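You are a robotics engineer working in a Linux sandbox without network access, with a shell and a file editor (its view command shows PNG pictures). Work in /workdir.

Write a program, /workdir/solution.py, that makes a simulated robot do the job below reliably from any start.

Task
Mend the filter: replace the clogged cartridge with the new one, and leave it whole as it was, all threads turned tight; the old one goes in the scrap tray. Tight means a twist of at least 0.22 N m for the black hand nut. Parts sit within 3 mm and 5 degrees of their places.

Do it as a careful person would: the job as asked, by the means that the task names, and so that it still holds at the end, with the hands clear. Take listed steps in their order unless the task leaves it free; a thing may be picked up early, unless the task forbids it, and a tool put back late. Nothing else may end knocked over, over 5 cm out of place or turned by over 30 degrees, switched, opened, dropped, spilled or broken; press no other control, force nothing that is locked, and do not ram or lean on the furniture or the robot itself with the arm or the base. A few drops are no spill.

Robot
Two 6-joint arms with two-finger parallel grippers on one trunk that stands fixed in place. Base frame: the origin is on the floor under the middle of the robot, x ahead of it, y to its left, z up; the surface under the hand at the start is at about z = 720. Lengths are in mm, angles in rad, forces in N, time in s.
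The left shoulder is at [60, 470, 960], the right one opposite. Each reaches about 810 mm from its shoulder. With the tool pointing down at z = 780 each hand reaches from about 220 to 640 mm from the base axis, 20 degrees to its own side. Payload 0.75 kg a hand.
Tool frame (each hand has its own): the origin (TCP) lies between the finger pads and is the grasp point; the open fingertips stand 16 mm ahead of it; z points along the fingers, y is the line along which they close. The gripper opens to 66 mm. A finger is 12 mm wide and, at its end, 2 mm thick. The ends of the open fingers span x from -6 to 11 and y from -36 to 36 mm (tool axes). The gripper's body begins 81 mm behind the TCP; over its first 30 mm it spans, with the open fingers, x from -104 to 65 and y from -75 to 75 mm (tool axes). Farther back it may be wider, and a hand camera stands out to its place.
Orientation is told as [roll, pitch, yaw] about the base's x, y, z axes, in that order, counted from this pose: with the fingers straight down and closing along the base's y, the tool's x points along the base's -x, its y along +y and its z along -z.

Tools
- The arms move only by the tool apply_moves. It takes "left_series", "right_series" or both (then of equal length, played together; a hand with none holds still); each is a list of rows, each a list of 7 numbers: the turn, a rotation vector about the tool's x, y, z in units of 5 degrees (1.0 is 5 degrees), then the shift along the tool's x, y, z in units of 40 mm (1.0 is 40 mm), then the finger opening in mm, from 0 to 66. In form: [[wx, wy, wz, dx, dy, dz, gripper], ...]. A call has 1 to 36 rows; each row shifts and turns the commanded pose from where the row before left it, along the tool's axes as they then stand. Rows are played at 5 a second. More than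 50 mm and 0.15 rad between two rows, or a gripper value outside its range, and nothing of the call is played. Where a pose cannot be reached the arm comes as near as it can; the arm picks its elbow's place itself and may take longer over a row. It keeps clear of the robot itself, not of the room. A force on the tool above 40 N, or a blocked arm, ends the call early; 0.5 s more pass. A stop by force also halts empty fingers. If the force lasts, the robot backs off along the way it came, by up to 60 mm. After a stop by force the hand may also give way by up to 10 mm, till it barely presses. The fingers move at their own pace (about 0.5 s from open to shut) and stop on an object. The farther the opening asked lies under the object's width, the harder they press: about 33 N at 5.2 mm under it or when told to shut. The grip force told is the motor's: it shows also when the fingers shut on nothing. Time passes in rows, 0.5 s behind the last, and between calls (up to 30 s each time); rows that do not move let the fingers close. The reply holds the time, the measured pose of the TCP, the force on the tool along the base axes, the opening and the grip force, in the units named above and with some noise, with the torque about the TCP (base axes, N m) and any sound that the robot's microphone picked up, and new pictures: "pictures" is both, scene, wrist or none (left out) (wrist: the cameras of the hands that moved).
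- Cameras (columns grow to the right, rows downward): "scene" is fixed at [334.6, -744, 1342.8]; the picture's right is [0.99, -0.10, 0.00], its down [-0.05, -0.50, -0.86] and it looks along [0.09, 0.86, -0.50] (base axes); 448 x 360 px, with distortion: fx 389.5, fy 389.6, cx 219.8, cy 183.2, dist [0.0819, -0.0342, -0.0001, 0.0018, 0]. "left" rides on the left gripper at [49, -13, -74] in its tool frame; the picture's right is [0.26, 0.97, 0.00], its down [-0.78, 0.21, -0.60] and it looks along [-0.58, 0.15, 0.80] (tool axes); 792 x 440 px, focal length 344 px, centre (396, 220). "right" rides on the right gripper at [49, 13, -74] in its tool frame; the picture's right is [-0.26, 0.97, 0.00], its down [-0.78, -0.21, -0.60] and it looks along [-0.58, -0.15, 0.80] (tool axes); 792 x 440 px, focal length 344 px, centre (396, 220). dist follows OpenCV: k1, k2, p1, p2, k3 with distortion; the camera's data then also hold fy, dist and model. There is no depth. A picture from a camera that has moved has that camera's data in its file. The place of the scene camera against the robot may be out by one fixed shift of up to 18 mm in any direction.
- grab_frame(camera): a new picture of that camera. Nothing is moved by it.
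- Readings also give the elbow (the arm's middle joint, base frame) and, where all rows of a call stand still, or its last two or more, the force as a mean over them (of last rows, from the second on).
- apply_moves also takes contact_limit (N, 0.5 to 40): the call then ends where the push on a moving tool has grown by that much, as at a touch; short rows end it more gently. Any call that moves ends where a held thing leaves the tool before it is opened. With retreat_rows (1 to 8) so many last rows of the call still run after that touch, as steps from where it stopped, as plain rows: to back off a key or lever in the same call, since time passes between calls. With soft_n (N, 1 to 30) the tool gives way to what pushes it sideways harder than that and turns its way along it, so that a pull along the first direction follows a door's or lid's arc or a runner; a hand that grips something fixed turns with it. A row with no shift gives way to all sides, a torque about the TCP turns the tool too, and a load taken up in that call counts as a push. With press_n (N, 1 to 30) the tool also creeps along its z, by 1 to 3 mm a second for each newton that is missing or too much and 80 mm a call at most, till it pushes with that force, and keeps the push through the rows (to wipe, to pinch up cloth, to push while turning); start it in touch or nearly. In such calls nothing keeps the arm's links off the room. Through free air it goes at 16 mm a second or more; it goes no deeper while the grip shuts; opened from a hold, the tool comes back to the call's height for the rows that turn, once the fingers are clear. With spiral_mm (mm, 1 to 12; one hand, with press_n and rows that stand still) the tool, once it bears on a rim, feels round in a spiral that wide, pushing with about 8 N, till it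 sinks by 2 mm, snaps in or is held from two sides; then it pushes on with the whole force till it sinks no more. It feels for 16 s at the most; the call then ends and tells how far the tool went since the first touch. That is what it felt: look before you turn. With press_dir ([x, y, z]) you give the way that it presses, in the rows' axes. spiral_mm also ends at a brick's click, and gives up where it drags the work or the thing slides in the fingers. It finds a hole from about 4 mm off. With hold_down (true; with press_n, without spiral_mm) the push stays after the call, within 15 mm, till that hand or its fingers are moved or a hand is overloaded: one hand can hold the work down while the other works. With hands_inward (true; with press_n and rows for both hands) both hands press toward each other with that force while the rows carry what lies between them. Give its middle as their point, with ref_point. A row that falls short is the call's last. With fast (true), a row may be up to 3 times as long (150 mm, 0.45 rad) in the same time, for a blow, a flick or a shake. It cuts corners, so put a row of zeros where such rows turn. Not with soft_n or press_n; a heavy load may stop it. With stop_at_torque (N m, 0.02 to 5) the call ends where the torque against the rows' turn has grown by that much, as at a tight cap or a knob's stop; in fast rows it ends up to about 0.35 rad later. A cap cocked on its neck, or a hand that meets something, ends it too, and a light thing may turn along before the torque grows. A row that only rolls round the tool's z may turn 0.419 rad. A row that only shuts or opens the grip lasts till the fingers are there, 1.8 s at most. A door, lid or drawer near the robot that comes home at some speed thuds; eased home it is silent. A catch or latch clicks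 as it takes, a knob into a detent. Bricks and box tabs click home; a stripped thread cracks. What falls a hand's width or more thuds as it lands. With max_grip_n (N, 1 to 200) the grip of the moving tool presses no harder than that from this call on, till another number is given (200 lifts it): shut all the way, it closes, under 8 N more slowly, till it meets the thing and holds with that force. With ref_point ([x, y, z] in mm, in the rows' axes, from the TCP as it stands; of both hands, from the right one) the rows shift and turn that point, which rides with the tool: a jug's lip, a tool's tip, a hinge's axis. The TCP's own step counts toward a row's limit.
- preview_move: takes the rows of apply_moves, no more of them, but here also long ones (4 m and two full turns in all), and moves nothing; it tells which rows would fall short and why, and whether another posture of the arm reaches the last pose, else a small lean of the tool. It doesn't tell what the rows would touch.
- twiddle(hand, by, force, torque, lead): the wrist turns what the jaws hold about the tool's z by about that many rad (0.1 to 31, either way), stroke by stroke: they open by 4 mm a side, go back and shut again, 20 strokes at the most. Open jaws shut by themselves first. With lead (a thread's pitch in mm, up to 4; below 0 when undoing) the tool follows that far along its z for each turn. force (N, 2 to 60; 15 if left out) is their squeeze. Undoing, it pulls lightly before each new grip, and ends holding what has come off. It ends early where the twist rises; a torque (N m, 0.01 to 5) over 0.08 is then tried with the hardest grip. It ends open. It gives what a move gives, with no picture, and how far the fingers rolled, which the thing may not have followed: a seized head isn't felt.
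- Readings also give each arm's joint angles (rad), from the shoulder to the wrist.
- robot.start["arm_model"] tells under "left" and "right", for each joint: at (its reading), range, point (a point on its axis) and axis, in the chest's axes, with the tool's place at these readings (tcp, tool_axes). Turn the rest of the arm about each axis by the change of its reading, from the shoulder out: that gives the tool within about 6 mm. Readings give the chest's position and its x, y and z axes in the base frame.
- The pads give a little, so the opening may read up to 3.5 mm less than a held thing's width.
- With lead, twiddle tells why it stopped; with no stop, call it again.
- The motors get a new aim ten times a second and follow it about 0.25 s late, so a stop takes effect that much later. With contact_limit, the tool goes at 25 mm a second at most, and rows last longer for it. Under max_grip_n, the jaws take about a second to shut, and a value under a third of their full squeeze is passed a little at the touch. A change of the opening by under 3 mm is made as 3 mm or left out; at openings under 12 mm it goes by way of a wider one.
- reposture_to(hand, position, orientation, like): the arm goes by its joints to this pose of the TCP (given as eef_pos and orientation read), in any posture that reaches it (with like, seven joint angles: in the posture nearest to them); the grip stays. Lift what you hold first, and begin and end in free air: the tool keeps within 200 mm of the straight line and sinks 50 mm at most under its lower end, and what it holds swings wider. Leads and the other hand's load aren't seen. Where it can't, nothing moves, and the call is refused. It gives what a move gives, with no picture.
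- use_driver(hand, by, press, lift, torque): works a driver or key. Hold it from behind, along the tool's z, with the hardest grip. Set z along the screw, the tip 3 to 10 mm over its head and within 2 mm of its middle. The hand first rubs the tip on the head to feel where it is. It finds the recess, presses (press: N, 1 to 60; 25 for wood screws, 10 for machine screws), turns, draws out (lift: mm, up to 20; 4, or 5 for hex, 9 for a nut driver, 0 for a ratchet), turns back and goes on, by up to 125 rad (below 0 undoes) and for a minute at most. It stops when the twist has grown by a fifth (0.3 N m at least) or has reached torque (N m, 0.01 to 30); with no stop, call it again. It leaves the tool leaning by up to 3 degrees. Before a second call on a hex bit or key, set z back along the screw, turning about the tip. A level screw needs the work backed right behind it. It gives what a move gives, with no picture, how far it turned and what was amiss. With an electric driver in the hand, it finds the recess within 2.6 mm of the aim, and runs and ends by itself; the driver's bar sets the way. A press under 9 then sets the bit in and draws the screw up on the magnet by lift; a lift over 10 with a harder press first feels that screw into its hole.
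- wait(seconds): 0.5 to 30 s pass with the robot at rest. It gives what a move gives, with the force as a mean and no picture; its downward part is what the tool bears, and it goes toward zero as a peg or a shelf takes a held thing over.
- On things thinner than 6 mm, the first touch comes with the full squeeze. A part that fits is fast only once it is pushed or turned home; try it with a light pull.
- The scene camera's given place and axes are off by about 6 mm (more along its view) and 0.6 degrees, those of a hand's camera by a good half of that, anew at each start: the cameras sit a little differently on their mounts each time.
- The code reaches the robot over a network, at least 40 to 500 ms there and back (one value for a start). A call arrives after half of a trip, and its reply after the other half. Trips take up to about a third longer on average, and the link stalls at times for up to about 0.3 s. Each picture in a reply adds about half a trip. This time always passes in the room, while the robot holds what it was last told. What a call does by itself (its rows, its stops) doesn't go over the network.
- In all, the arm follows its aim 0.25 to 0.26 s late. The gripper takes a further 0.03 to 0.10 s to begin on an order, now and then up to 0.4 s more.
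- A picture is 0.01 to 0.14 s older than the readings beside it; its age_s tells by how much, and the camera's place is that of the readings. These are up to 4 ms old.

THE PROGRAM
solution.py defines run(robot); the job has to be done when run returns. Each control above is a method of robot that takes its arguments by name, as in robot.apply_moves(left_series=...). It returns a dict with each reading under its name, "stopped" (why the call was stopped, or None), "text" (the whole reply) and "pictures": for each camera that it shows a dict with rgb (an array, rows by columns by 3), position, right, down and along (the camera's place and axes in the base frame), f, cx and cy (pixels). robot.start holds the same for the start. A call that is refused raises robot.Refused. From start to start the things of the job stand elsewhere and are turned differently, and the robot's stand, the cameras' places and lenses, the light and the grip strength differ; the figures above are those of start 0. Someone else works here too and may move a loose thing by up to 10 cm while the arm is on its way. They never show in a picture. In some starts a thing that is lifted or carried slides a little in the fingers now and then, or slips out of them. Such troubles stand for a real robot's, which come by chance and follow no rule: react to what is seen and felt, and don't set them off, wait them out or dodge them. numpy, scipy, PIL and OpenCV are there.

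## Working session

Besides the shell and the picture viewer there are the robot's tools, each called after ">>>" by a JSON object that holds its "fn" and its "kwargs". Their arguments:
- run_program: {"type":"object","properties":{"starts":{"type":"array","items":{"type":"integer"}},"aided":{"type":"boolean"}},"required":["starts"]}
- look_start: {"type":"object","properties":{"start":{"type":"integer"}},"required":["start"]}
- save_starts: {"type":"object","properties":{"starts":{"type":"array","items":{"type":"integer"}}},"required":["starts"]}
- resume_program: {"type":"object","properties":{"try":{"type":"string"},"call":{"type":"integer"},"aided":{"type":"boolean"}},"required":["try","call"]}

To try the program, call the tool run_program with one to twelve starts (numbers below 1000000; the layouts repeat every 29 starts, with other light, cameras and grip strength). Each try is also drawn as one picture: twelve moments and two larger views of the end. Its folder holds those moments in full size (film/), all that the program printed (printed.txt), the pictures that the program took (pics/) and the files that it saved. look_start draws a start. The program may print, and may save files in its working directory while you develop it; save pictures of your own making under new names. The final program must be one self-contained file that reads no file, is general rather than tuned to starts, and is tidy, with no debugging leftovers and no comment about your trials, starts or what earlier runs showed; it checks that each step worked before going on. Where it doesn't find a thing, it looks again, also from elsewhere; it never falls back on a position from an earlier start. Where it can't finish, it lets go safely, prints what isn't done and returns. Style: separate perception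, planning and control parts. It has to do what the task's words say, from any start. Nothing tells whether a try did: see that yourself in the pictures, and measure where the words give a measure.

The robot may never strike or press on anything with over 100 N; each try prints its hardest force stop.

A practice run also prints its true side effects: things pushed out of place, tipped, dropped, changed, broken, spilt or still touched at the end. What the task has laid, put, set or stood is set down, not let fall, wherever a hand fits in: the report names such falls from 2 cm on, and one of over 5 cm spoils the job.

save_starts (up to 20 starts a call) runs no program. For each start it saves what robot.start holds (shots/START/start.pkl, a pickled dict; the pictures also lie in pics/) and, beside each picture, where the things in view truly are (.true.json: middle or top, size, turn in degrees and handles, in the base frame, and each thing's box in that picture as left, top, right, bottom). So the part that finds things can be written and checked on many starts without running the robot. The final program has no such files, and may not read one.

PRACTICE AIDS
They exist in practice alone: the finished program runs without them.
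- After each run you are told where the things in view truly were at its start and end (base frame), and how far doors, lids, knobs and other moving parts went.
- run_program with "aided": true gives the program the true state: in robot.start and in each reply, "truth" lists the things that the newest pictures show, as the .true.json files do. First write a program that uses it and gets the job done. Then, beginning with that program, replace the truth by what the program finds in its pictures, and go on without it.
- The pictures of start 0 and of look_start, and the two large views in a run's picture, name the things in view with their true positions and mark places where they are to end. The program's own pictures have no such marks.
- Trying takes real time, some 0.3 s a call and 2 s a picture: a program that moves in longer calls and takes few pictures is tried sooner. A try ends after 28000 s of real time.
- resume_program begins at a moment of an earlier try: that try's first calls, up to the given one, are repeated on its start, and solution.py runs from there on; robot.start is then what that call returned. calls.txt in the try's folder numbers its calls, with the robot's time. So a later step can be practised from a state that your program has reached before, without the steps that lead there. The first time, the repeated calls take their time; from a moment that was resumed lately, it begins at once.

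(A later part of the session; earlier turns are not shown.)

```bash
cd /workdir; cat src/30_shapes.py
```

```text
# ======================================================================================
# Perception, part 1: the shapes and colours of the things
# ======================================================================================

# Mean and spread of ln(blue/green), ln(red/green) and ln(green), each less that of the table top.
COLOURS = {
    "wood": ((0.00, 0.00, -0.05), (0.08, 0.05, 0.35)),
    "pale": ((0.40, -0.11, 0.25), (0.14, 0.08, 0.28)),
    "dark": ((0.50, -0.14, -1.15), (0.14, 0.09, 0.45)),
    "blue": ((0.97, -0.59, -0.70), (0.16, 0.14, 0.50)),
    "red": ((0.40, 0.93, -1.10), (0.22, 0.22, 0.50)),
    "brown": ((0.15, 0.22, -0.50), (0.12, 0.09, 0.40)),
}
SIDES = np.array([[np.cos(a), np.sin(a), 0] for a in np.arange(16) * np.pi / 8] + [UP, -UP])


def rings(*profile, lobes=0.0):
    """Corners of a round piece from (radius, height) pairs; lobes makes it six-sided."""
    angle = np.arange(48) * np.pi / 24
    scale = 1 - lobes * np.cos(3 * angle) ** 2
    return np.vstack([np.c_[r * scale * np.cos(angle), r * scale * np.sin(angle), 0 * angle + z] for r, z in profile])


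def block(x_range, y_range, corner, *profile):
    """Corners of a box with round upright edges, from (inset, height) pairs."""
    angle = (np.linspace(0, 1, 8) + np.arange(4)[:, None]).ravel() * np.pi / 2
    x = np.where(np.repeat([1, 0, 0, 1], 8), x_range[1] - corner, x_range[0] + corner)
    y = np.where(np.repeat([1, 1, 0, 0], 8), y_range[1] - corner, y_range[0] + corner)
    return np.vstack([np.c_[x + (corner - inset) * np.cos(angle), y + (corner - inset) * np.sin(angle), 0 * angle + z]
                      for inset, z in profile])


class Part:
    """A convex piece of a thing. One without a colour is not looked for, but it hides and obstructs."""

    def __init__(self, points, colour=None):
        self.points, self.colour = points, colour
        self.extent = (points @ SIDES.T).max(0)
        self.skin = points[::max(1, len(points) // 32)]

    def distances(self, points):
        """How far points in the thing's frame lie outside each bounding plane."""
        return points @ SIDES.T - self.extent

    def hides(self, eye, points, margin):
        near, far = self.distances(eye) - margin, self.distances(points) - margin
        crossing = near / np.where(near == far, 1e-9, near - far)
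        enters = np.where(near > 0, np.where(far > 0, np.inf, crossing), 0).max(1)
        leaves = np.where((near <= 0) & (far > 0), crossing, 1).min(1)
        return enters <= leaves


def cartridge_parts(colour):
    return [Part(rings((21.6, 0), (21.85, 0.3), (21.85, 5.4)), "dark"), Part(rings((21.5, 5.4), (21.5, 94.6)), colour),
            Part(rings((21.85, 94.6), (21.85, 99.7), (21.6, 100)), "dark")]


# Every thing has its origin in the middle of its underside; the base has it under the rod.
SHAPES = {
    "base": [Part(block((-55, 95.4), (-50, 50), 18.7, (2.5, 0), (0, 2.3), (0, 23), (2.9, 26)), "pale"),
             Part(rings((4, 26), (4, 154))),
             Part(block((62, 78), (-8, 8), 7, (0, 26), (0, 104))),
             Part(block((66, 142), (-6, 6), 5, (0, 68), (0, 104))),
             Part(block((14, 26), (50, 68), 1, (0, 7), (0, 19)))],
    "housing": [Part(rings((29.3, 0.6), (29.3, 6.9)), "blue"), Part(rings((28.5, 8), (28.5, 109))),
                Part(rings((29.8, 110), (29.8, 116.1), (27.9, 118)), "blue")],
    "nut": [Part(rings((10.1, 0), (10.1, 13.4)), "dark"),
            Part(rings((18.7, 13.4), (18.7, 24.5), (16.7, 26), lobes=0.19), "dark")],
    "old cartridge": cartridge_parts("brown"),
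    "new cartridge": cartridge_parts("pale"),
    "tray": [Part(block((-75, 75), (-69.7, 69.7), 11.5, (2.4, 0), (0, 32.3), (1.2, 33.5)), "red")],
}

# Glossy sides can mirror the table and vanish against it; the rims of these top faces show then.
TOP_FACES = {
    "base": Part(block((-55, 95.4), (-50, 50), 18.7, (0.3, 24.2)), "pale"),
    "housing": Part(rings((29.6, 116.6)), "blue"),
    "nut": Part(rings((18.6, 24.5), lobes=0.19), "dark"),
}

# How high above the table each part's underside lies in the whole filter.
SEATS = {"old cartridge": 34.0, "new cartridge": 34.0, "housing": 26.0, "nut": 144.0}
# The angles from upright at which a part that has fallen over can come to rest.
TOPPLED = {"nut": (1.0, 1.57, np.pi), "housing": (1.57,), "old cartridge": (1.57,), "new cartridge": (1.57,)}
# What the fingers read in a grip; the base is gripped by the housing that is screwed onto it.
WIDTH = {"nut": 35.5, "housing": 58.6, "base": 58.6, "old cartridge": 43.2, "new cartridge": 43.2}
ROD_TOP, TRAY_FLOOR, THREAD_PITCH, THREAD_LENGTH = 154.0, 4.0, 1.25, 7.6

# The hand, in the tool frame. A finger's points are given outwards from the face of its pad.
FINGER_TIP = np.array([[15.2, 15.7, -18], [8.7, 0.2, 15.6], [-1.2, -0.2, 14.56], [-15.7, 3.85, -24.9]])
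FINGER_ROOT = np.array([[20, 34, -42], [20, 75, -55], [-27, 6, -55], [-20, 75, -62]])
GRIPPER_BODY = Part(block((-104, 65), (-75, 75), 20, (0, -200), (0, -81)))
CAMERA_BODY = Part(block((35, 80), (-36, 36), 5, (0, -105), (0, -62)))
CAMERA_MOUNT = {
    "left": pose([48.5, -12.8, -74.5], Rotation.from_matrix(
        [[0.2559, -0.7759, -0.5766], [0.9667, 0.2053, 0.1528], [0, -0.5965, 0.8026]]).as_matrix()),
    "right": pose([48.6, 12.7, -73.7], Rotation.from_matrix(
        [[-0.2559, -0.7759, -0.5766], [0.9667, -0.2053, -0.1528], [0, -0.5965, 0.8026]]).as_matrix()),
}


def finger_points(points, gap, side):
    return (points + [0, gap / 2, 0]) * [1, side, 1]


def hand_parts(gap):
    sections = [[(-7, 12, 0, 8, 0), (-2, 9, 0, 2, 16)], [(-16, 16, 0, 19, -25), (-7, 12, 0, 8, 0)],
                [(-25, 22, 0, 42, -81), (-16, 16, 0, 19, -25)]]
    fingers = [np.array([[x, y, z] for x0, x1, y0, y1, z in section for x in (x0, x1) for y in (y0, y1)])
               for section in sections]
    return [GRIPPER_BODY, CAMERA_BODY] + [Part(finger_points(f, gap, side)) for f in fingers for side in (1, -1)]


class Thing(Frame):
    """A rigid thing of the job. It is unknown until it has been found."""

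    def __init__(self, belief, name):
        super().__init__(belief, None, pose())
        self.name, self.parts, self.known = name, SHAPES[name], False
        self.disturbed = False  # it has been lost, and may have fallen over
        self.corners = np.vstack([part.points for part in self.parts])
        self.height, self.radius = self.corners[:, 2].max(), np.hypot(*self.corners[:, :2].T).max()

    def middle(self):
        return apply(self.pose(), UP * self.height / 2)

    def toppled(self):
        return self.parent is None and lean(self.local) > 0.4

    def resting(self, turn):
        """The pose in which the thing, so turned, rests on the level z = 0 with its middle over the origin."""
        return pose(np.r_[-turn[:2, 2] * self.height / 2, max(0.0, -(self.corners @ turn[2]).min())], turn)

    def loosen_on_table(self, shift, turn):
        """Allows for sliding and spinning on the table; a toppled thing may also have rolled and rocked."""
        self.loosen(spread((shift, shift, 0), (0, 0, turn)), self.local[:3, :3].T)
        if self.toppled():
            self.loosen(spread(0.7, (0.04, 0.04, 0.4)))

    def swap_ends(self):
        self.reset(None, self.pose() @ pose(UP * self.height, (np.pi, 0, 0)))
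        self.loosen_on_table(3, 0.05)

    def outline(self, view):
        """For each coloured part: points on its outline (base frame), their outward normals, and the part."""
        frame, face = self.pose(), TOP_FACES.get(self.name)
        for part in self.parts + ([face] if face else []):
            corners = apply(frame, part.points)
            pixels, depth = view.project(corners)
            if part.colour and depth.min() > 15:
                if part is not face:
                    corners = corners[cv2.convexHull(pixels.astype(np.float32), returnPoints=False).ravel()]
                yield *view.trace(np.vstack([corners, corners[0]])), part


class Hand(Frame):
    """The tool frame, with the arm's chain of frames behind it and the camera's on it."""

    def __init__(self, belief, side):
        shoulder = Frame(belief, None, pose(SHOULDER[side]), spread(4, (0.015, 0.015, 0.001)))
        self.linkage = Linkage(belief, shoulder, np.array([0.02, 0.02, 0.02, 0.05, 0.035, 0.05]))
        super().__init__(belief, self.linkage, pose())
        self.mount = Frame(belief, self, CAMERA_MOUNT[side], spread(3, 0.005))
        self.camera = Frame(belief, self.mount, pose())
        self.name, self.gap = side, 66.0

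    @property
    def parts(self):
        return hand_parts(self.gap)

    def read(self, tool_reading):
        """Takes the pose that the motors tell. What the model leaves over wanders as the arm moves."""
        reading = backward(pose(-SHOULDER[self.name]) @ tool_reading)
        kept = np.exp(-np.linalg.norm(reading - self.linkage.reading) / 0.7)
        self.linkage.reading = reading
        self.local = blend(pose(), self.local, kept)
        self.belief.covariance[self.index] *= kept
        self.belief.covariance[:, self.index] *= kept
        self.loosen(spread(0.5, 0.0015) * np.sqrt(1 - kept ** 2))

    def pose_at(self, reading):
        return self.linkage.pose_at(reading) @ self.local

    def reading_for(self, tool):
        return self.linkage.reading_for(tool @ inverse(self.local))

    def outline(self, view):
        for side in (1, -1):
            corners = finger_points(FINGER_TIP, self.gap, side)
            yield *view.trace(apply(self.pose(), corners)), Part(corners, "shade")
```

```bash
cd /workdir; cat src/40_perception.py
```

```text
# ======================================================================================
# Perception, part 2: fitting outlines to pictures
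# ======================================================================================

def sample(image, pixels):
    pixels = pixels.astype(np.float32)
    return cv2.remap(image, pixels[..., 0], pixels[..., 1], cv2.INTER_LINEAR, borderMode=cv2.BORDER_REPLICATE)


class View:
    """A picture of a hand's camera, with a likelihood map for each colour."""

    def __init__(self, picture, hand, wood):
        self.hand, self.focal = hand, picture["f"]
        self.centre = np.array([picture["cx"], picture["cy"]]) - 0.5
        self.image = cv2.GaussianBlur(picture["rgb"].astype(np.float32), (0, 0), 0.7)
        red, green, blue = np.moveaxis(np.log(self.image + 6), 2, 0)
        tints = np.dstack([blue - green, red - green, green])
        woody = (np.abs(tints[..., 0] + 0.57) < 0.17) & (np.abs(tints[..., 1] - 0.2) < 0.13) & (green > 4.2)
        self.wood = np.median(tints[woody], axis=0) if woody.mean() > 0.08 else wood
        scores = np.array([-0.5 * (((tints - np.float32(self.wood + mean)) / np.float32(sigma)) ** 2).sum(2)
                           for mean, sigma in COLOURS.values()])
        scores = np.exp(scores - scores.max(0))
        self.maps = dict(zip(COLOURS, scores / scores.sum(0)))
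        self.maps["ground"] = self.maps["wood"] + self.maps["red"]  # the table top or the tray
        self.maps["clear"] = 1 - self.maps["blue"]
        self.maps["ring"] = cv2.dilate(self.maps["blue"] + self.maps["dark"], np.ones((5, 5), np.uint8))
        self.maps["shade"] = np.clip(1.4 * (self.wood[2] - green) + 0.2, 0, 1).astype(np.float32)
        self.aim()
        self.mask_fingers()

    def aim(self):
        self.camera = self.hand.camera.pose()

    def project(self, points):
        local = apply(inverse(self.camera), points)
        return local[..., :2] / np.maximum(local[..., 2:], 1) * self.focal + self.centre, local[..., 2]

    def mask_fingers(self):
        covered = np.zeros(self.image.shape[:2], np.uint8)
        for side in (1, -1):
            corners = finger_points(np.vstack([FINGER_TIP, FINGER_ROOT]), self.hand.gap, side)
            pixels = self.project(apply(self.hand.pose(), corners))[0]
            cv2.fillConvexPoly(covered, cv2.convexHull(np.int32(np.clip(pixels, -5000, 5000))), 1)
        self.clear = cv2.dilate(covered, np.ones((11, 11), np.uint8)) == 0

    def shows(self, pixels, past_fingers=True):
        """Which pixels lie in the picture and are not covered by the hand's own fingers."""
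        size = np.array(self.clear.shape[::-1])
        inside = ((pixels > 4) & (pixels < size - 5)).all(-1)
        column, row = np.moveaxis(np.clip(pixels, 0, size - 1).astype(int), -1, 0)
        return inside & self.clear[row, column] if past_fingers else inside

    def trace(self, corners):
        """Points along a chain of corners, a few pixels apart, and the normals in the picture."""
        pixels = self.project(corners)[0]
        steps = np.diff(pixels, axis=0)
        lengths = np.linalg.norm(steps, axis=1) + 1e-9
        ends = np.cumsum(lengths)
        along = np.arange(1, ends[-1], max(3.5, ends[-1] / 300))
        k = np.searchsorted(ends, along)
        share = 1 - (ends[k] - along) / lengths[k]
        normals = steps[k, ::-1] * [1, -1] / lengths[k, None]
        normals *= np.sign(((pixels[k] - pixels.mean(0)) * normals).sum(1))[:, None]
        return corners[k] + (corners[k + 1] - corners[k]) * share[:, None], normals

    def profiles(self, image, pixels, normals, offsets):
        line = pixels[:, None] + normals[:, None] * offsets[:, None]
        tangents = (normals[:, ::-1] * [-1, 1])[:, None]
        return sum(sample(image, line + tangents * aside) for aside in (-1.3, 0, 1.3)) / 3

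    def edges(self, pixels, normals, colour, reach):
        """How far along each normal the colour ends, and how well that shows (0 to 1).

        Glare can take the colour off a surface, so close to the expected place any sharp step counts in part.
        """
        if reach > 3:
            offsets = np.arange(-reach - 2.0, reach + 2.1)
            values = self.profiles(self.maps[colour], pixels, normals, offsets)
            slopes, offsets = values[:, :-4] - values[:, 4:], offsets[2:-2]
            found = slopes.max(1) > 0.3
        else:
            offsets = np.arange(-reach - 2.0, reach + 2.1, 0.5)
            values = self.profiles(self.image, pixels, normals, offsets)
            contrast = values[:, offsets < -1.5].mean(1) - values[:, offsets > 1.5].mean(1)
            values = (values * contrast[:, None]).sum(2)
            slopes, offsets = values[:, :-2] - values[:, 2:], offsets[1:-1]
            sides = self.profiles(self.maps[colour], pixels, normals, np.array([-5.0, -3, 3, 5]))
            strength = (contrast ** 2).sum(1)
            coloured = sides[:, :2].max(1) - sides[:, 2:].min(1) > 0.35
            sharp = (strength > 25 ** 2) & (slopes.max(1) > 0.25 * strength)
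            found = np.maximum(coloured & (strength > 12 ** 2), 0.6 * sharp)
        weighted = slopes * np.exp(-0.5 * (offsets / reach) ** 2)
        best = np.clip(weighted.argmax(1), 1, len(offsets) - 2)
        before, peak, after = (slopes[np.arange(len(best)), best + k] for k in (-1, 0, 1))
        fraction = np.clip((before - after) / (2 * np.minimum(before - 2 * peak + after, -1e-6)), -1, 1)
        distances = offsets[best] + fraction * (offsets[1] - offsets[0])
        return distances, found * (np.abs(distances) < reach)


class Fit:
    """Moves the estimate so that the outlines of some things lie on the edges in a view."""

    REACHES = (20, 14, 10, 7, 5, 4, 3, 2, 2)

    def __init__(self, view, things, others):
        self.view, self.things, self.others = view, things, others
        self.hits, self.count, self.support, self.surprise = np.zeros(0), 0, 0.0, 0.0

    def arcs(self):
        """The visible stretches of outline: (thing, part, points, pixels, normals)."""
        view, result = self.view, []
        view.aim()
        solids = [(other, inverse(other.pose()), other.parts) for other in self.others if other is not view.hand]
        for thing in self.things:
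            for points, normals, part in thing.outline(view):
                pixels, rim = view.project(points)[0], part in TOP_FACES.values()
                seen = view.shows(pixels, past_fingers=thing is not view.hand)
                for other, frame, solid in solids if thing is not view.hand else []:
                    eye, local = apply(frame, view.camera[:3, 3]), apply(frame, points)
                    for piece in solid:
                        if piece is not part and seen.any():
                            # No edge shows against a piece of the same colour behind it, either.
                            depth = 2 if other is thing and piece.colour == part.colour and not rim else 1
                            ends = eye + depth * (local[seen] - eye)
                            seen[seen] = ~piece.hides(eye, ends, -0.7 if other in self.things else 1.5)
                if seen.sum() > 2:
                    result.append((thing, part, points[seen], pixels[seen], normals[seen]))
        return result

    def gradients(self, points, normals):
        """How each point's distance along its normal changes with a small motion of the thing."""
        local = apply(inverse(self.view.camera), points)
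        slope = np.c_[normals, -(normals * local[:, :2]).sum(1) / local[:, 2]] * self.view.focal / local[:, 2:]
        slope = slope @ self.view.camera[:3, :3].T
        return np.c_[slope, np.cross(points, slope)]

    def jacobian(self, thing):
        return thing.jacobian() - self.view.hand.camera.jacobian()

    def uncertainty(self, arcs):
        """Three standard deviations of the outline's place, in pixels."""
        worst = 0.0
        for thing, _, points, _, normals in arcs:
            rows = self.gradients(points[::3], normals[::3]) @ self.jacobian(thing)
            worst = max(worst, ((rows @ thing.belief.covariance) * rows).sum(1).max())
        return 3 * np.sqrt(worst)

    def contrast(self):
        """How well the outlines, as they lie now, part their colours from the surroundings."""
        offsets = np.array([-10.0, -6, -2, 2, 6, 10])
        steps = [self.view.profiles(self.view.maps[part.colour], pixels, normals, offsets) @ -np.sign(offsets)
                 for _, part, _, pixels, normals in self.arcs()]
        return sum(map(np.sum, steps)) / np.sqrt(1 + sum(map(len, steps)))

    def best_shift(self, arcs, reach):
        steps = np.arange(-reach, reach + 1.0, 2)
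        shifts = np.dstack(np.meshgrid(steps, steps)).reshape(-1, 1, 2)
        score = 0
        for _, part, _, pixels, normals in arcs:
            image = self.view.maps[part.colour]
            contrast = sample(image, pixels - 3 * normals + shifts) - sample(image, pixels + 3 * normals + shifts)
            score = score + contrast.sum(1) / np.sqrt(len(pixels))
        return shifts[np.argmax(score * (1 - 0.2 * (shifts ** 2).sum((1, 2)) / reach ** 2)), 0]

    def measure(self, stage):
        reach, shift = stage
        size = 6 * len(self.things)
        information, pull, hits = np.zeros((size, size)), np.zeros(size), [np.zeros(0)]
        for thing, part, points, pixels, normals in self.arcs():
            if shift is None:
                distances, found = self.view.edges(pixels, normals, part.colour, reach)
                scale = max(0.6, reach / 4)
                weights = found ** 2 / (1 + (distances / (2 * scale if reach > 3 else scale)) ** 2) / (2 * scale) ** 2
                hit = found * (np.abs(distances) < 1.2)
                hits.append(hit[hit > 0] if part in TOP_FACES.values() else hit)  # a rim need not show
            else:
                distances, weights = normals @ shift, np.full(len(points), 0.01)
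            rows = self.gradients(points, normals)
            common = rows.T @ weights / (weights.sum() + 1 / 0.35 ** 2)  # blur widens a whole outline alike
            own = slice(6 * self.things.index(thing), 6 * self.things.index(thing) + 6)
            information[own, own] += rows.T @ (rows * weights[:, None]) - np.outer(common, rows.T @ weights)
            pull[own] += rows.T @ (weights * distances) - common * (weights @ distances)
        self.hits = np.concatenate(hits)
        self.count, self.support = len(self.hits), self.hits.sum() / max(len(self.hits), 1)
        return np.vstack([self.jacobian(thing) for thing in self.things]), information, pull

    def run(self, least_support=0.5, reach=None):
        """True if the things show where they are believed to be; None if too little of them can show."""
        belief, hand = self.view.hand.belief, self.view.hand
        saved = belief.save()
        hand.camera.reset(hand.mount, pose(), spread(0.15, 0.0012))
        arcs = self.arcs()
        if sum(len(arc[2]) for arc in arcs) < 20:
            return None
        reach = reach or np.clip(self.uncertainty(arcs), 4, 50)
        stages = [(r, None) for r in self.REACHES if r <= reach]
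        if reach > 8:
            stages = [(reach, self.best_shift(arcs, reach))] + stages
        self.surprise = belief.update(self.measure, stages)
        if self.count >= 20 and self.support >= least_support and self.surprise < 6:
            return True
        belief.restore(saved)
        self.view.aim()
        return False


def stances(thing):
    """The poses in which a thing may rest on the table, over the origin."""
    count, span = {"base": (24, 2 * np.pi), "tray": (10, np.pi), "nut": (3, np.pi / 3)}.get(thing.name, (1, 0))
    turns = [rot(UP * span * k / count) for k in range(count)]
    for angle in TOPPLED[thing.name] if thing.disturbed else ():
        turns += [rot(UP * k * np.pi / 12) @ rot([0, angle, 0]) @ rot(UP * k * np.pi / 9 * np.sin(angle))
                  for k in range(4 if angle == np.pi else 24)]
    return [raised(thing.resting(turn), TABLE) for turn in turns]


def flipped(thing, former):
    """The plate and a lying tube have the same outline after half a turn; being moved turns neither so far."""
    axis = {"base": 0, "nut": None, "tray": None}.get(thing.name, 2)
    return axis is not None and former[:3, 3].any() and former[:3, axis] @ thing.pose()[:3, axis] < -0.3


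def colour_spots(thing):
    """Points of a thing, each set with the colour that shows there. The top shows best, so it comes first."""
    if thing.name == "housing":
        return [(rings((16, 116), (24, 116))[::6], "blue"), (rings((26, 25), (26, 45))[::6], "clear"),
                (rings((28, 4))[::3], "ring")]
    spots = []
    for part in thing.parts[::-1]:
        if part.colour:
            middle, picked = part.points.mean(0), part.points[np.arange(16) * 37 % len(part.points)]
            spots.append((middle + (picked - middle) * np.tile([[0.6], [0.85]], (8, 1)), part.colour))
    return spots


def colour_patches(group, stance):
    """Points at which a colour should show if the first thing has a pose: in the things, and round the foot."""
    root = group[0]
    patches = [(apply(stance @ inverse(root.pose()) @ thing.pose(), points), colour)
               for thing in group for points, colour in colour_spots(thing)]
    foot = apply(stance, np.vstack([part.points for part in root.parts if part.colour]))
    apron = (foot[(foot @ SIDES[:16].T).argmax(0)] + 12 * SIDES[:16]) * [1, 1, 0] + UP * TABLE
    return patches + [(apron, "ground" if root.disturbed else "wood")]


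def candidates(view, group, grid, count=4):
    """The poses, on a grid over the table, at which the picture best has the colours of a thing and its load."""
    root, turns = group[0], stances(group[0])
    grid = grid[view.shows(view.project(grid + UP * (TABLE + 20))[0])]
    scores = np.zeros((len(turns), len(grid)))
    for score, turn in zip(scores, turns):
        alive = np.arange(len(grid))
        for points, colour in colour_patches(group, turn):
            if len(alive):
                pixels = view.project(grid[alive, None] + points)[0]
                seen = view.shows(pixels)
                match = (sample(view.maps[colour], pixels) * seen).sum(1) / np.maximum(seen.sum(1), 1)
                score[alive] += seen.mean(1) * np.log((0.1 + match) / 0.4)
                alive = alive[score[alive] > -1.0]
    result, remote = [], np.linalg.norm(grid[:, :2] - root.middle()[:2], axis=1) / 400 * root.position().any()
    for _ in range(count if scores.size else 0):
        best = scores.max(0)
        around = np.linalg.norm(grid - grid[np.where(best > 0.6, best - remote, -9).argmax()], axis=1) < 25
        nearby = scores[:, around]
        # Colours hardly tell how a small thing lies, so for one that may have toppled every stance gets its try.
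        for k in np.argsort(-nearby.max(1))[:None if root.disturbed else 1]:
            if nearby[k].max() > max(0.6, nearby.max() - 1.2) or k == 0 and root.disturbed and nearby[k].max() > 0:
                result.append(pose(grid[around][nearby[k].argmax()]) @ turns[k])
        scores[:, around] = 0
    return result


class Table:
    """A map of the table top. A wall stands at its left end, and a leaflet, leaning back, towards its far side."""

    def __init__(self):
        self.cells = np.stack(np.meshgrid(np.arange(180, 800, 10.0), np.arange(-720, 720, 10.0), [TABLE]), -1)[:, :, 0]
        self.bare = np.zeros(self.cells.shape[:2], bool)
        self.depths = np.full(len(self.cells), 570.0)  # how far ahead each row of cells is open

    def note(self, view):
        pixels = view.project(self.cells)[0]
        self.bare |= view.shows(pixels) & (sample(view.maps["wood"], pixels) > 0.7)
        ground = view.shows(pixels) & (sample(view.maps["ground"], pixels) > 0.7)
        self.depths = np.maximum(self.depths, (ground * self.cells[..., 0]).max(1))

    def top(self):
        """The cells that the table covers, as far as it has been seen."""
        top = cv2.morphologyEx(self.bare.astype(np.uint8), cv2.MORPH_OPEN, np.ones((3, 3), np.uint8))
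        return cv2.fillConvexPoly(top, cv2.convexHull(cv2.findNonZero(top)), 1) if top.any() else top

    def room(self, points):
        """The least distance of the points from the table top, the wall and the leaflet."""
        (x, y, z), rows = points.T, self.cells[:, 0, 1]
        wall = np.maximum(rows[self.bare.sum(1) > 12].max(initial=480) - y, 230 - x)
        leaflet = np.interp(y, rows, minimum_filter1d(self.depths, 7)) + 0.3 * (z - TABLE) - x
        leaflet = np.maximum(leaflet, z - TABLE - 280)
        return min(wall.min(), leaflet.min(), 4 * (z.min() - TABLE))  # the height is known far better than the rest

    def grid(self, near=None, radius=np.inf):
        """Points at which to seek a thing: on the table round a point, or anywhere ahead."""
        grid = np.stack(np.meshgrid(np.arange(200, 1000, 7.0), np.arange(-720, 720, 7.0), [0.0]), -1).reshape(-1, 3)
        if near is None:
            return grid
        top = cv2.dilate(self.top(), np.ones((5, 5), np.uint8))
        on_top = sample(top, (grid[None, :, :2] - self.cells[0, 0, :2]) / 10)[0] > 0
        return grid[on_top & (np.linalg.norm(grid[:, :2] - near[:2], axis=1) < radius)]


class Scene:
    """What is known of the things and the hands, kept up to date from pictures."""

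    def __init__(self):
        self.belief = Belief()
        self.hands = {side: Hand(self.belief, side) for side in HANDS}
        self.things = {name: Thing(self.belief, name) for name in SHAPES}
        self.wood = {side: np.array([-0.54, 0.2, 4.95]) for side in HANDS}
        self.table = Table()
        base = self.things["base"]
        for name, height in SEATS.items():
            if name != "new cartridge":
                self.things[name].reset(base, pose(UP * height), spread((0.5, 0.5, 0.2), (0.002, 0.002, 0.05)))

    def solids(self):
        return [thing for thing in self.things.values() if thing.known] + list(self.hands.values())

    def group(self, thing):
        """A thing together with what it carries."""
        return [thing] + [other for other in self.things.values() if other.parent is thing]

    def root(self, thing):
        """What a thing stands on or in; the thing itself if that is the table."""
        return thing.parent if isinstance(thing.parent, Thing) else thing

    def load(self, hand):
        return next((thing for thing in self.things.values() if thing.parent is hand), None)

    def forget(self, thing):
        """Keeps of a thing's place only that it is likely to be on the table nearby."""
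        thing.reset(None, pose(np.r_[thing.middle()[:2], TABLE], righted(thing.pose())))
        thing.disturbed = thing.name in TOPPLED
        for member in self.group(thing):
            member.known = False

    def view(self, side, picture):
        hand = self.hands[side]
        axes = Rotation.from_matrix(np.array([picture["right"], picture["down"], picture["along"]]).T)
        hand.read(pose(picture["position"], axes.as_matrix()) @ inverse(CAMERA_MOUNT[side]))
        hand.camera.reset(hand.mount, pose())
        view = View(picture, hand, self.wood[side])
        self.wood[side] = view.wood
        return view

    def fit_fingers(self, views):
        """Learns how a camera sits on its hand. Returns how much of the open fingers' outline showed in any view.

        A lit pad has an inner edge that looks much like the outline, so the fit is begun from many sides.
        """
        hand, saved = views[0].hand, self.belief.save()
        fits, best = [Fit(view, [hand], []) for view in views], (0.0, 0.0, saved)
        for fit, shift in product(fits, product((-5, 0, 5), repeat=3)):
            hand.mount.correct(np.r_[shift, 0, 0, 0])
            if fit.run(reach=10):
                for one in fits:
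                    one.measure((2, None))
                hits = np.array([one.hits for one in fits])
                score = hits.max(0).mean() + 0.3 * hits.mean()
                if score > best[0]:
                    best = (score, hits.max(0).mean(), self.belief.save())
            self.belief.restore(saved)
        self.belief.restore(best[2])
        return best[1]

    def best_turn(self, view, thing):
        """A thing's pose, turned about its own axis to where its outline best follows its colour."""
        start, scores = thing.local, []
        turned = [start @ pose(turn=UP * angle) for angle in np.arange(36) * np.pi / 18]
        for thing.local in turned:
            scores.append(Fit(view, [thing], self.solids()).contrast())
        thing.local = start
        return turned[np.argmax(scores)]

    def search(self, view, thing, radius=600, least_support=0.6):
        """Looks for a thing that stands or lies somewhere on the table."""
        group, saved, former = self.group(thing), self.belief.save(), thing.pose()
        known, best = thing.known, (0.0, saved)
        for member in group:
            member.known = True
        for guess in candidates(view, group, self.table.grid(thing.middle() if former[:3, 3].any() else None, radius)):
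            for _ in range(2):
                thing.reset(None, guess)
                thing.loosen_on_table(40, 0.3)
                fit = Fit(view, group, self.solids())
                found, score = fit.run(least_support=0.3, reach=20), fit.support ** 2 * np.sqrt(fit.count)
                least = max(least_support, (0.6 + 5 / max(fit.count, 20)) * thing.disturbed)
                if found and fit.support >= least and score > best[0] and not flipped(thing, former):
                    best = (score, self.belief.save())
                guess = self.best_turn(view, thing) if found and thing.name == "base" else None
                self.belief.restore(saved)
                view.aim()
                if guess is None:
                    break
        self.belief.restore(best[1])
        view.aim()
        for member in group:
            member.known = known or best[0] > 0
        return bool(best[0] > 0)

    def search_rod(self, view, thing):
        """Looks whether a part that was lost over the rod has slid down it."""
        base, saved = self.things["base"], self.belief.save()
        local = inverse(base.pose()) @ thing.pose()
        if thing.name in SEATS and base.known and np.hypot(*local[:2, 3]) < 40:
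            thing.reset(base, pose(UP * (SEATS[thing.name] + 3), local[:3, :3]), spread((1, 1, 5), (0.01, 0.01, 0.3)))
            thing.known = bool(Fit(view, [thing], self.solids()).run(least_support=0.62))
            if not thing.known:
                self.belief.restore(saved)
        return thing.known

    def tell_ends(self, view, housing):
        """Makes sure which way round the housing lies: the table shows through its foot, but not through its top."""
        frame, evidence = housing.pose(), 0.0
        for height, sign in ((3.5, -1), (114, 1)):
            points = apply(frame, rings((11, height)))
            pixels, sight = view.project(points)[0], points.mean(0) - view.camera[:3, 3]
            if view.shows(pixels).all() and abs(sight @ frame[:3, 2]) > 0.42 * np.linalg.norm(sight):
                evidence += sign * (sample(view.maps["blue"] + view.maps["dark"], pixels[None]).mean() - 0.5)
        if evidence < -0.2:
            housing.swap_ends()

    def restarts(self, view, thing, count):
        """Poses from which to fit a thing anew: it may have slid in the fingers, or slid or spun on the table."""
        yield thing.local
        if thing.parent:
            yield from [thing.local @ pose(UP * -slid) for slid in (9, 18, 27, 36) if slid < thing.height]
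        elif thing.name == "base" and count > 120:
            yield self.best_turn(view, thing)

    def check(self, view, thing):
        """Fits a thing where it is believed to be or, if it fits better there, to where it has slid, spun or gone."""
        group, before = self.group(thing), self.belief.save()
        fit = Fit(view, group, self.solids())
        found = fit.run(least_support=0.4)
        if found is None or found and fit.support > 0.7:
            return found
        best, least = self.belief.save(), max(0.58 + 7 / max(fit.count, 20), found * fit.support + 0.12)
        self.belief.restore(before)
        for thing.local in self.restarts(view, thing, fit.count):
            if thing.parent:
                thing.loosen(spread(4, 0.08))
            else:
                thing.loosen_on_table(10, 0.1)
            again = Fit(view, group, self.solids())
            if again.run(least_support=least):
                found, best, least = True, self.belief.save(), again.support
            self.belief.restore(before)
            if least > 0.8 and found:
                break
        self.belief.restore(best)
        view.aim()
        if thing.parent is None and thing.disturbed:
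            return self.search(view, thing, 150, least) or found
        return found or (thing.parent is None and fit.support < 0.3 and self.search(view, thing, 150))

    def observe(self, view):
        """Checks every known thing against a view. Returns those that showed."""
        seen = []
        for thing in self.things.values():
            if thing.known and not isinstance(thing.parent, Thing) and self.check(view, thing):
                seen += self.group(thing)
        if seen:
            self.table.note(view)
        return seen
```

```bash
cd /workdir; cat src/50_control.py src/70_job.py
```

```text
# ======================================================================================
# Control: soft joints with friction, driven to true poses
# ======================================================================================

def line(start, end, step=25.0, turn=0.12):
    """Poses along a straight way, without its start."""
    change = difference(start, end)
    count = int(max(np.linalg.norm(change[:3]) / step, np.linalg.norm(change[3:]) / turn)) + 1
    return [blend(start, end, (k + 1) / count) for k in range(count)]


def row_poses(start, end):
    """A step, cut into as many rows as the robot needs for it."""
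    only_rolls = np.abs(difference(start, end)[:5]).max() < 1e-6
    return line(start, end, 42, 0.415 if only_rolls else 0.148)


class Arm:
    """Sends one arm its rows. The command leads the wanted angles by the joints' sag and friction."""

    SCATTER = np.array([1.0, 2.5, 3.0, 1.2, 3.0, 2.0]) / 1000  # of where a joint comes to rest
    EASING = np.array([0.5, 3.0, 2.5, 0.5, 2.0, 0.0]) / 1000  # so much less friction shows in a short move
    SAG = np.array([0, 38, 0, 0, 60, 0]) / 1e6  # rad for each mm of lever, under the arm's own weight
    GIVE = np.array([0, 3.1, 2.5, 0, 13, 0]) / 1e6  # the same, for each newton at the tool

    def __init__(self, rig, side):
        self.rig, self.side, self.hand = rig, side, rig.scene.hands[side]
        self.friction = np.array([2.5, 14.0, 6.0, 2.8, 3.8, 2.2]) / 1000
        self.bias = np.zeros(6)
        self.doubt = np.tile(np.diag([1.0, 0.4]), (6, 1, 1))  # of each joint's bias and friction, in scatters
        self.opening = 66.0
        self.command, self.command_known = None, False

    def value(self, name):
        return self.rig.reply[f"{self.side}_{name}"]

    def joints(self):
        return self.hand.linkage.reading

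    def tool_reading(self):
        turn = Rotation.from_euler("xyz", self.value("orientation")).as_matrix() @ FINGERS_DOWN
        return pose(self.value("eef_pos"), turn)

    def commanded(self, joints, lead=0.0, push=0.0):
        """The pose to command for the joints to rest at these angles, bearing down with a push."""
        tool, screws = forward(joints)
        levers = -(screws[2] + np.cross(screws[3:].T, apply(tool, UP * -110))[:, 2])
        sag = levers * (self.SAG - push * self.GIVE) + [0, 0, 0.009, 0, 0, 0] + self.bias
        return pose(SHOULDER[self.side]) @ forward(joints - sag + lead)[0]

    def synchronise(self):
        """Rows count from the commanded pose, which is not told: set it to a known one, without moving."""
        command = self.commanded(self.joints())
        orientation = Rotation.from_matrix(command[:3, :3] @ FINGERS_DOWN).as_euler("xyz")
        try:
            self.rig.call("reposture_to", hand=self.side, position=command[:3, 3].tolist(),
                          orientation=orientation.tolist(), like=list(self.value("joint angles")))
            self.command_known = True
        except self.rig.robot.Refused:
            self.command_known = False
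        if self.command_known or self.command is None:
            self.command = command

    def play(self, commands, **options):
        """Plays commanded poses as rows. Returns why the robot stopped early, or None."""
        steps = [step for start, end in zip([self.command] + commands, commands) for step in row_poses(start, end)]
        for first in range(0, len(steps), 36):
            chunk = steps[first:first + 36]
            changes = [difference(start, end) for start, end in zip([self.command] + chunk, chunk)]
            rows = [np.r_[change[3:] / np.radians(5), change[:3] / 40, self.opening].round(6).tolist()
                    for change in changes]
            stopped = self.rig.call("apply_moves", **{self.side + "_series": rows}, **options)["stopped"]
            self.command = self.commanded(self.joints()) if stopped else chunk[-1]
            self.command_known &= not stopped
            self.rig.check_loads()
            if stopped and "torque" not in stopped:
                raise Trouble(f"the {self.side} arm was stopped: {stopped}")
            if stopped:
                return stopped
        return None

    def drive(self, waypoints, free=True, push=0.0, strained=False, **options):
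        """Takes the joints through sets of angles, one in each row; then takes their strain off, unless it is to stay.

        A move through free air teaches the arm's model.
        """
        start = joints = self.joints()
        strain, commands = np.zeros(6), []
        for wanted in [start] * (2 if push else 0) + waypoints:
            strain = np.clip(strain + (wanted - joints) / 0.0012, -1, 1)
            joints, way = wanted, np.trunc(strain)
            way[1] = way[1] or np.sign(push)
            friction = np.maximum(self.friction - self.EASING * np.exp(-np.abs(joints - start) / 0.015), 0)
            commands.append(self.commanded(joints, way * friction, push))
        stopped = self.play(commands + commands[-1:] * 2 + ([] if strained else [self.commanded(joints)]), **options)
        if free and not stopped:
            self.learn(self.joints() - joints, way)
        return stopped

    def learn(self, missed, way):
        """Recursive least squares for the bias and the friction of each joint that has just moved."""
        self.command_known &= bool((np.abs(missed) < 6 * self.SCATTER).all())
        missed = np.clip(missed, -3 * self.SCATTER, 3 * self.SCATTER)
        for joint in np.flatnonzero(way):
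            row, doubt = np.array([1.0, -way[joint]]), self.doubt[joint] + np.diag([0.025, 0.001])
            gain = doubt @ row / (1 + row @ doubt @ row)
            self.doubt[joint] = doubt - np.outer(gain, row @ doubt)
            self.bias[joint] += gain[0] * missed[joint]
            self.friction[joint] = max(self.friction[joint] + gain[1] * missed[joint], 0.001)

    def follow(self, path, **options):
        """Moves the true tool through the poses."""
        if not reachable(self.hand, *path, slack=0.08):
            raise Trouble(f"a pose is out of the {self.side} arm's reach")
        return self.drive([self.hand.reading_for(tool) for tool in path], **options)

    def move(self, tool, step=25.0, **options):
        return self.follow(line(self.hand.pose(), tool, step), **options)

    def roll(self, angle, pace=0.41, **options):
        """Turns the last joint alone, by about so much in each row. A stop on torque needs such plain rows."""
        angles = np.linspace(0, angle, int(abs(angle) / pace) + 2)[1:]
        return self.play([self.command @ pose(turn=UP * part) for part in angles], **options)

    def error(self, tool, point=(0, 0, 0)):
        """How far a point of the tool is from where it would be at the given pose."""
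        return apply(self.hand.pose(), point) - apply(tool, point)

    def settle(self, tool, sideways=1.2, upright=2.5, point=(0, 0, 0), tries=5):
        """Nudges a point of the tool to within tolerance, with as few joints as will do. Returns whether it is."""
        scale = np.array([sideways, sideways, upright, 0.015, 0.015, 0.04])
        for attempt in range(tries + 1):
            now = self.hand.pose()
            miss = np.r_[-self.error(tool, point), rotvec(tool[:3, :3] @ now[:3, :3].T)] / scale
            settled = np.hypot(*miss[:2]) < 1 and np.abs(miss).max() < 1
            if settled or attempt == tries:
                return settled
            motions = adjoint(pose(-apply(now, point))) @ self.hand.linkage.motions() / scale[:, None]
            for joints in ([0], [0, 4], [0, 1, 4], [0, 1, 2, 3, 4, 5]):
                step = np.eye(6)[:, joints] @ np.linalg.lstsq(motions[:, joints], miss, rcond=None)[0]
                if (np.abs(motions @ step - miss) < [0.4, 0.4, 0.8, 0.8, 0.8, 0.8]).all():
                    break
            self.drive([self.joints() + step])

    def press(self, force):
        """Bears straight down for a moment. Returns how far the tool has sunk."""
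        before = self.hand.position()[2]
        self.drive([self.joints()], free=False, push=force)
        return before - self.hand.position()[2]

    def bear_down(self, force):
        """Bears straight down until the arm is relaxed or moved."""
        self.drive([self.joints()], free=False, push=force, strained=True)

    def lower(self, tool, due, step=4.5):
        """Goes down to a pose in short steps. Returns whether something has stopped the tool above it.

        The stop is due at some height over the pose. An earlier one may be mere friction, so it is pushed harder.
        """
        for _ in range(40):
            height = self.error(tool)[2]
            if height < 3:
                return False
            self.follow([raised(tool, height - step)], free=False)
            if height - self.error(tool)[2] < 0.5 * step and self.press(8) < 3:
                if self.error(tool)[2] < due + 2 or self.press(16) < 2.5:
                    break
        return True

    def relax(self):
        self.play([self.commanded(self.joints())])

    def twist(self):
        """The torque against the tool's rolling about its own axis, as the motors tell it."""
        return -self.tool_reading()[:3, 2] @ self.value("wrist_torque")

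    def fingers(self, opening):
        self.opening = float(opening)
        self.play([self.command] * 2)
        return self.hand.gap


class Rig:
    """The robot: passes calls on and feeds their readings and pictures to the scene."""

    def __init__(self, robot):
        self.robot, self.scene, self.reply = robot, Scene(), robot.start
        self.arms = {side: Arm(self, side) for side in HANDS}
        self.take(robot.start)

    def take(self, reply):
        self.reply = reply
        for arm in self.arms.values():
            arm.hand.read(arm.tool_reading())
            arm.hand.gap = float(arm.value("finger_gap"))

    def call(self, name, **arguments):
        self.take(getattr(self.robot, name)(**arguments))
        return self.reply

    def check_loads(self):
        for arm in self.arms.values():
            load = self.scene.load(arm.hand)
            if load and arm.hand.gap < WIDTH[load.name] - 12:
                self.scene.forget(load)
                raise Lost(load, "has slipped out of the fingers")

    def view(self, arm):
        return self.scene.view(arm.side, self.robot.grab_frame(camera=arm.side)["pictures"][arm.side])


# ======================================================================================
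# The job, part 1: moving about and looking
# ======================================================================================

SURVEY_POINTS = [(430, -40), (560, -200), (560, 170), (380, -240), (380, 170), (520, -400), (650, -30)]


class Looking:
    def __init__(self, robot):
        self.rig = Rig(robot)
        self.scene, self.arms = self.rig.scene, self.rig.arms
        self.planner = Planner(self.scene)
        self.base, self.housing, self.nut, self.old, self.new, self.tray = self.scene.things.values()
        self.needed = list(self.scene.things.values())
        self.first_turn = None  # how the base stood at the beginning
        self.shifted = np.zeros(3)  # how far the filter has been slid to bring it closer

    def other(self, arm):
        return self.arms["left" if arm.side == "right" else "right"]

    def nearest(self, point):
        return sorted(self.arms.values(), key=lambda arm: range_to(arm.hand, point))

    def go(self, arm, path):
        if path is None:
            raise Trouble(f"the {arm.side} hand has no free way")
        if not arm.command_known:
            arm.synchronise()
        arm.follow(path)

    def travel(self, arm, goal):
        if np.linalg.norm(difference(arm.hand.pose(), goal) * spread(1, 100)) > 3:
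            self.go(arm, self.planner.route(arm.hand, goal))

    def rest(self, arm):
        if np.linalg.norm(arm.error(REST[arm.side])) > 30:
            self.travel(arm, REST[arm.side])

    def look(self, arm, seek=()):
        """Takes a picture. Returns the things that showed where they are now believed to be."""
        view = self.rig.view(arm)
        seen = self.scene.observe(view)
        for thing in seek:
            if not thing.known and (self.scene.search_rod(view, thing) or self.scene.search(view, thing)):
                seen += self.scene.group(thing)
        if self.housing in seen and self.housing.toppled():
            self.scene.tell_ends(view, self.housing)
        return seen

    def look_at(self, arm, point, distance, tilt, swing=0.0, seek=(), margin=30.0):
        path = self.planner.way_to_view(arm.hand, np.array(point, float), distance, tilt, swing, margin)
        if path is None:
            return []
        self.go(arm, path)
        return self.look(arm, seek)

    def free_arms(self, point):
        """The arms, first those that hold nothing and then by their range to a point."""
        return sorted(self.nearest(point), key=lambda arm: self.scene.load(arm.hand) is not None)

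    def confirm(self, thing):
        """Looks closely, from two more sides, at a thing that may have fallen over. Returns whether it shows."""
        sightings = 0
        for arm, swing in product(self.free_arms(thing.middle()), (0.8, -0.8, 0.0)):
            if sightings < 2:
                self.rest(self.other(arm))
                sightings += thing in self.look_at(arm, thing.middle(), 330, 0.05, swing)
        return sightings > 0

    def find(self, things):
        """Looks over the table, with either hand and from several sides, until all the things are known."""
        last_places = {thing: thing.local for thing in things}
        first = [thing.position()[:2] for thing in things if thing.position().any()]
        for swing, (x, y) in product((0.0, 0.5, -0.5), first + SURVEY_POINTS):
            missing, point = [thing for thing in things if not thing.known], np.array([x, y, TABLE + 40])
            if not missing:
                return
            arm = self.free_arms(point)[0]
            self.rest(self.other(arm))
            self.look_at(arm, point, 450, 0.05, swing, missing)
            for thing in missing:
                if thing.known and thing.disturbed and thing.parent is None and not self.confirm(thing):
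                    thing.reset(None, last_places[thing])
                    thing.known = False
        missing = [thing.name for thing in things if not thing.known]
        if missing:
            raise Trouble("the " + " and the ".join(missing) + " cannot be found")

    def calibrate(self):
        """Learns how each camera sits on its hand, from pictures of the fingers in changing light."""
        for arm in self.arms.values():
            arm.synchronise()
            arm.move(REST[arm.side])
        for arm in self.arms.values():
            views = []
            for roll in (1.4, 0.7, -0.7, -1.4, 0.0):
                arm.move(REST[arm.side] @ pose(turn=UP * roll))
                views.append(self.rig.view(arm))
            if self.scene.fit_fingers(views) < 0.8:
                raise Trouble(f"the {arm.side} camera does not show its fingers")

    def survey(self):
        """Finds the things, then shows each arm the filter from several sides to learn that arm's errors."""
        wanted = (self.base, self.tray, self.new)
        for arm in self.arms.values():
            self.look(arm, wanted)
        self.find(wanted)
        for arm in self.nearest(self.base.position())[::-1]:
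            self.rest(self.other(arm))
            for distance, tilt, swing in ((380, 0.35, 0), (300, 0.0, 0.6), (300, 0.0, -0.6), (290, -0.15, 0)):
                self.look_at(arm, self.base.position() + UP * 80, distance, tilt, swing)
        self.first_turn = self.base.pose()[:3, :3]
```

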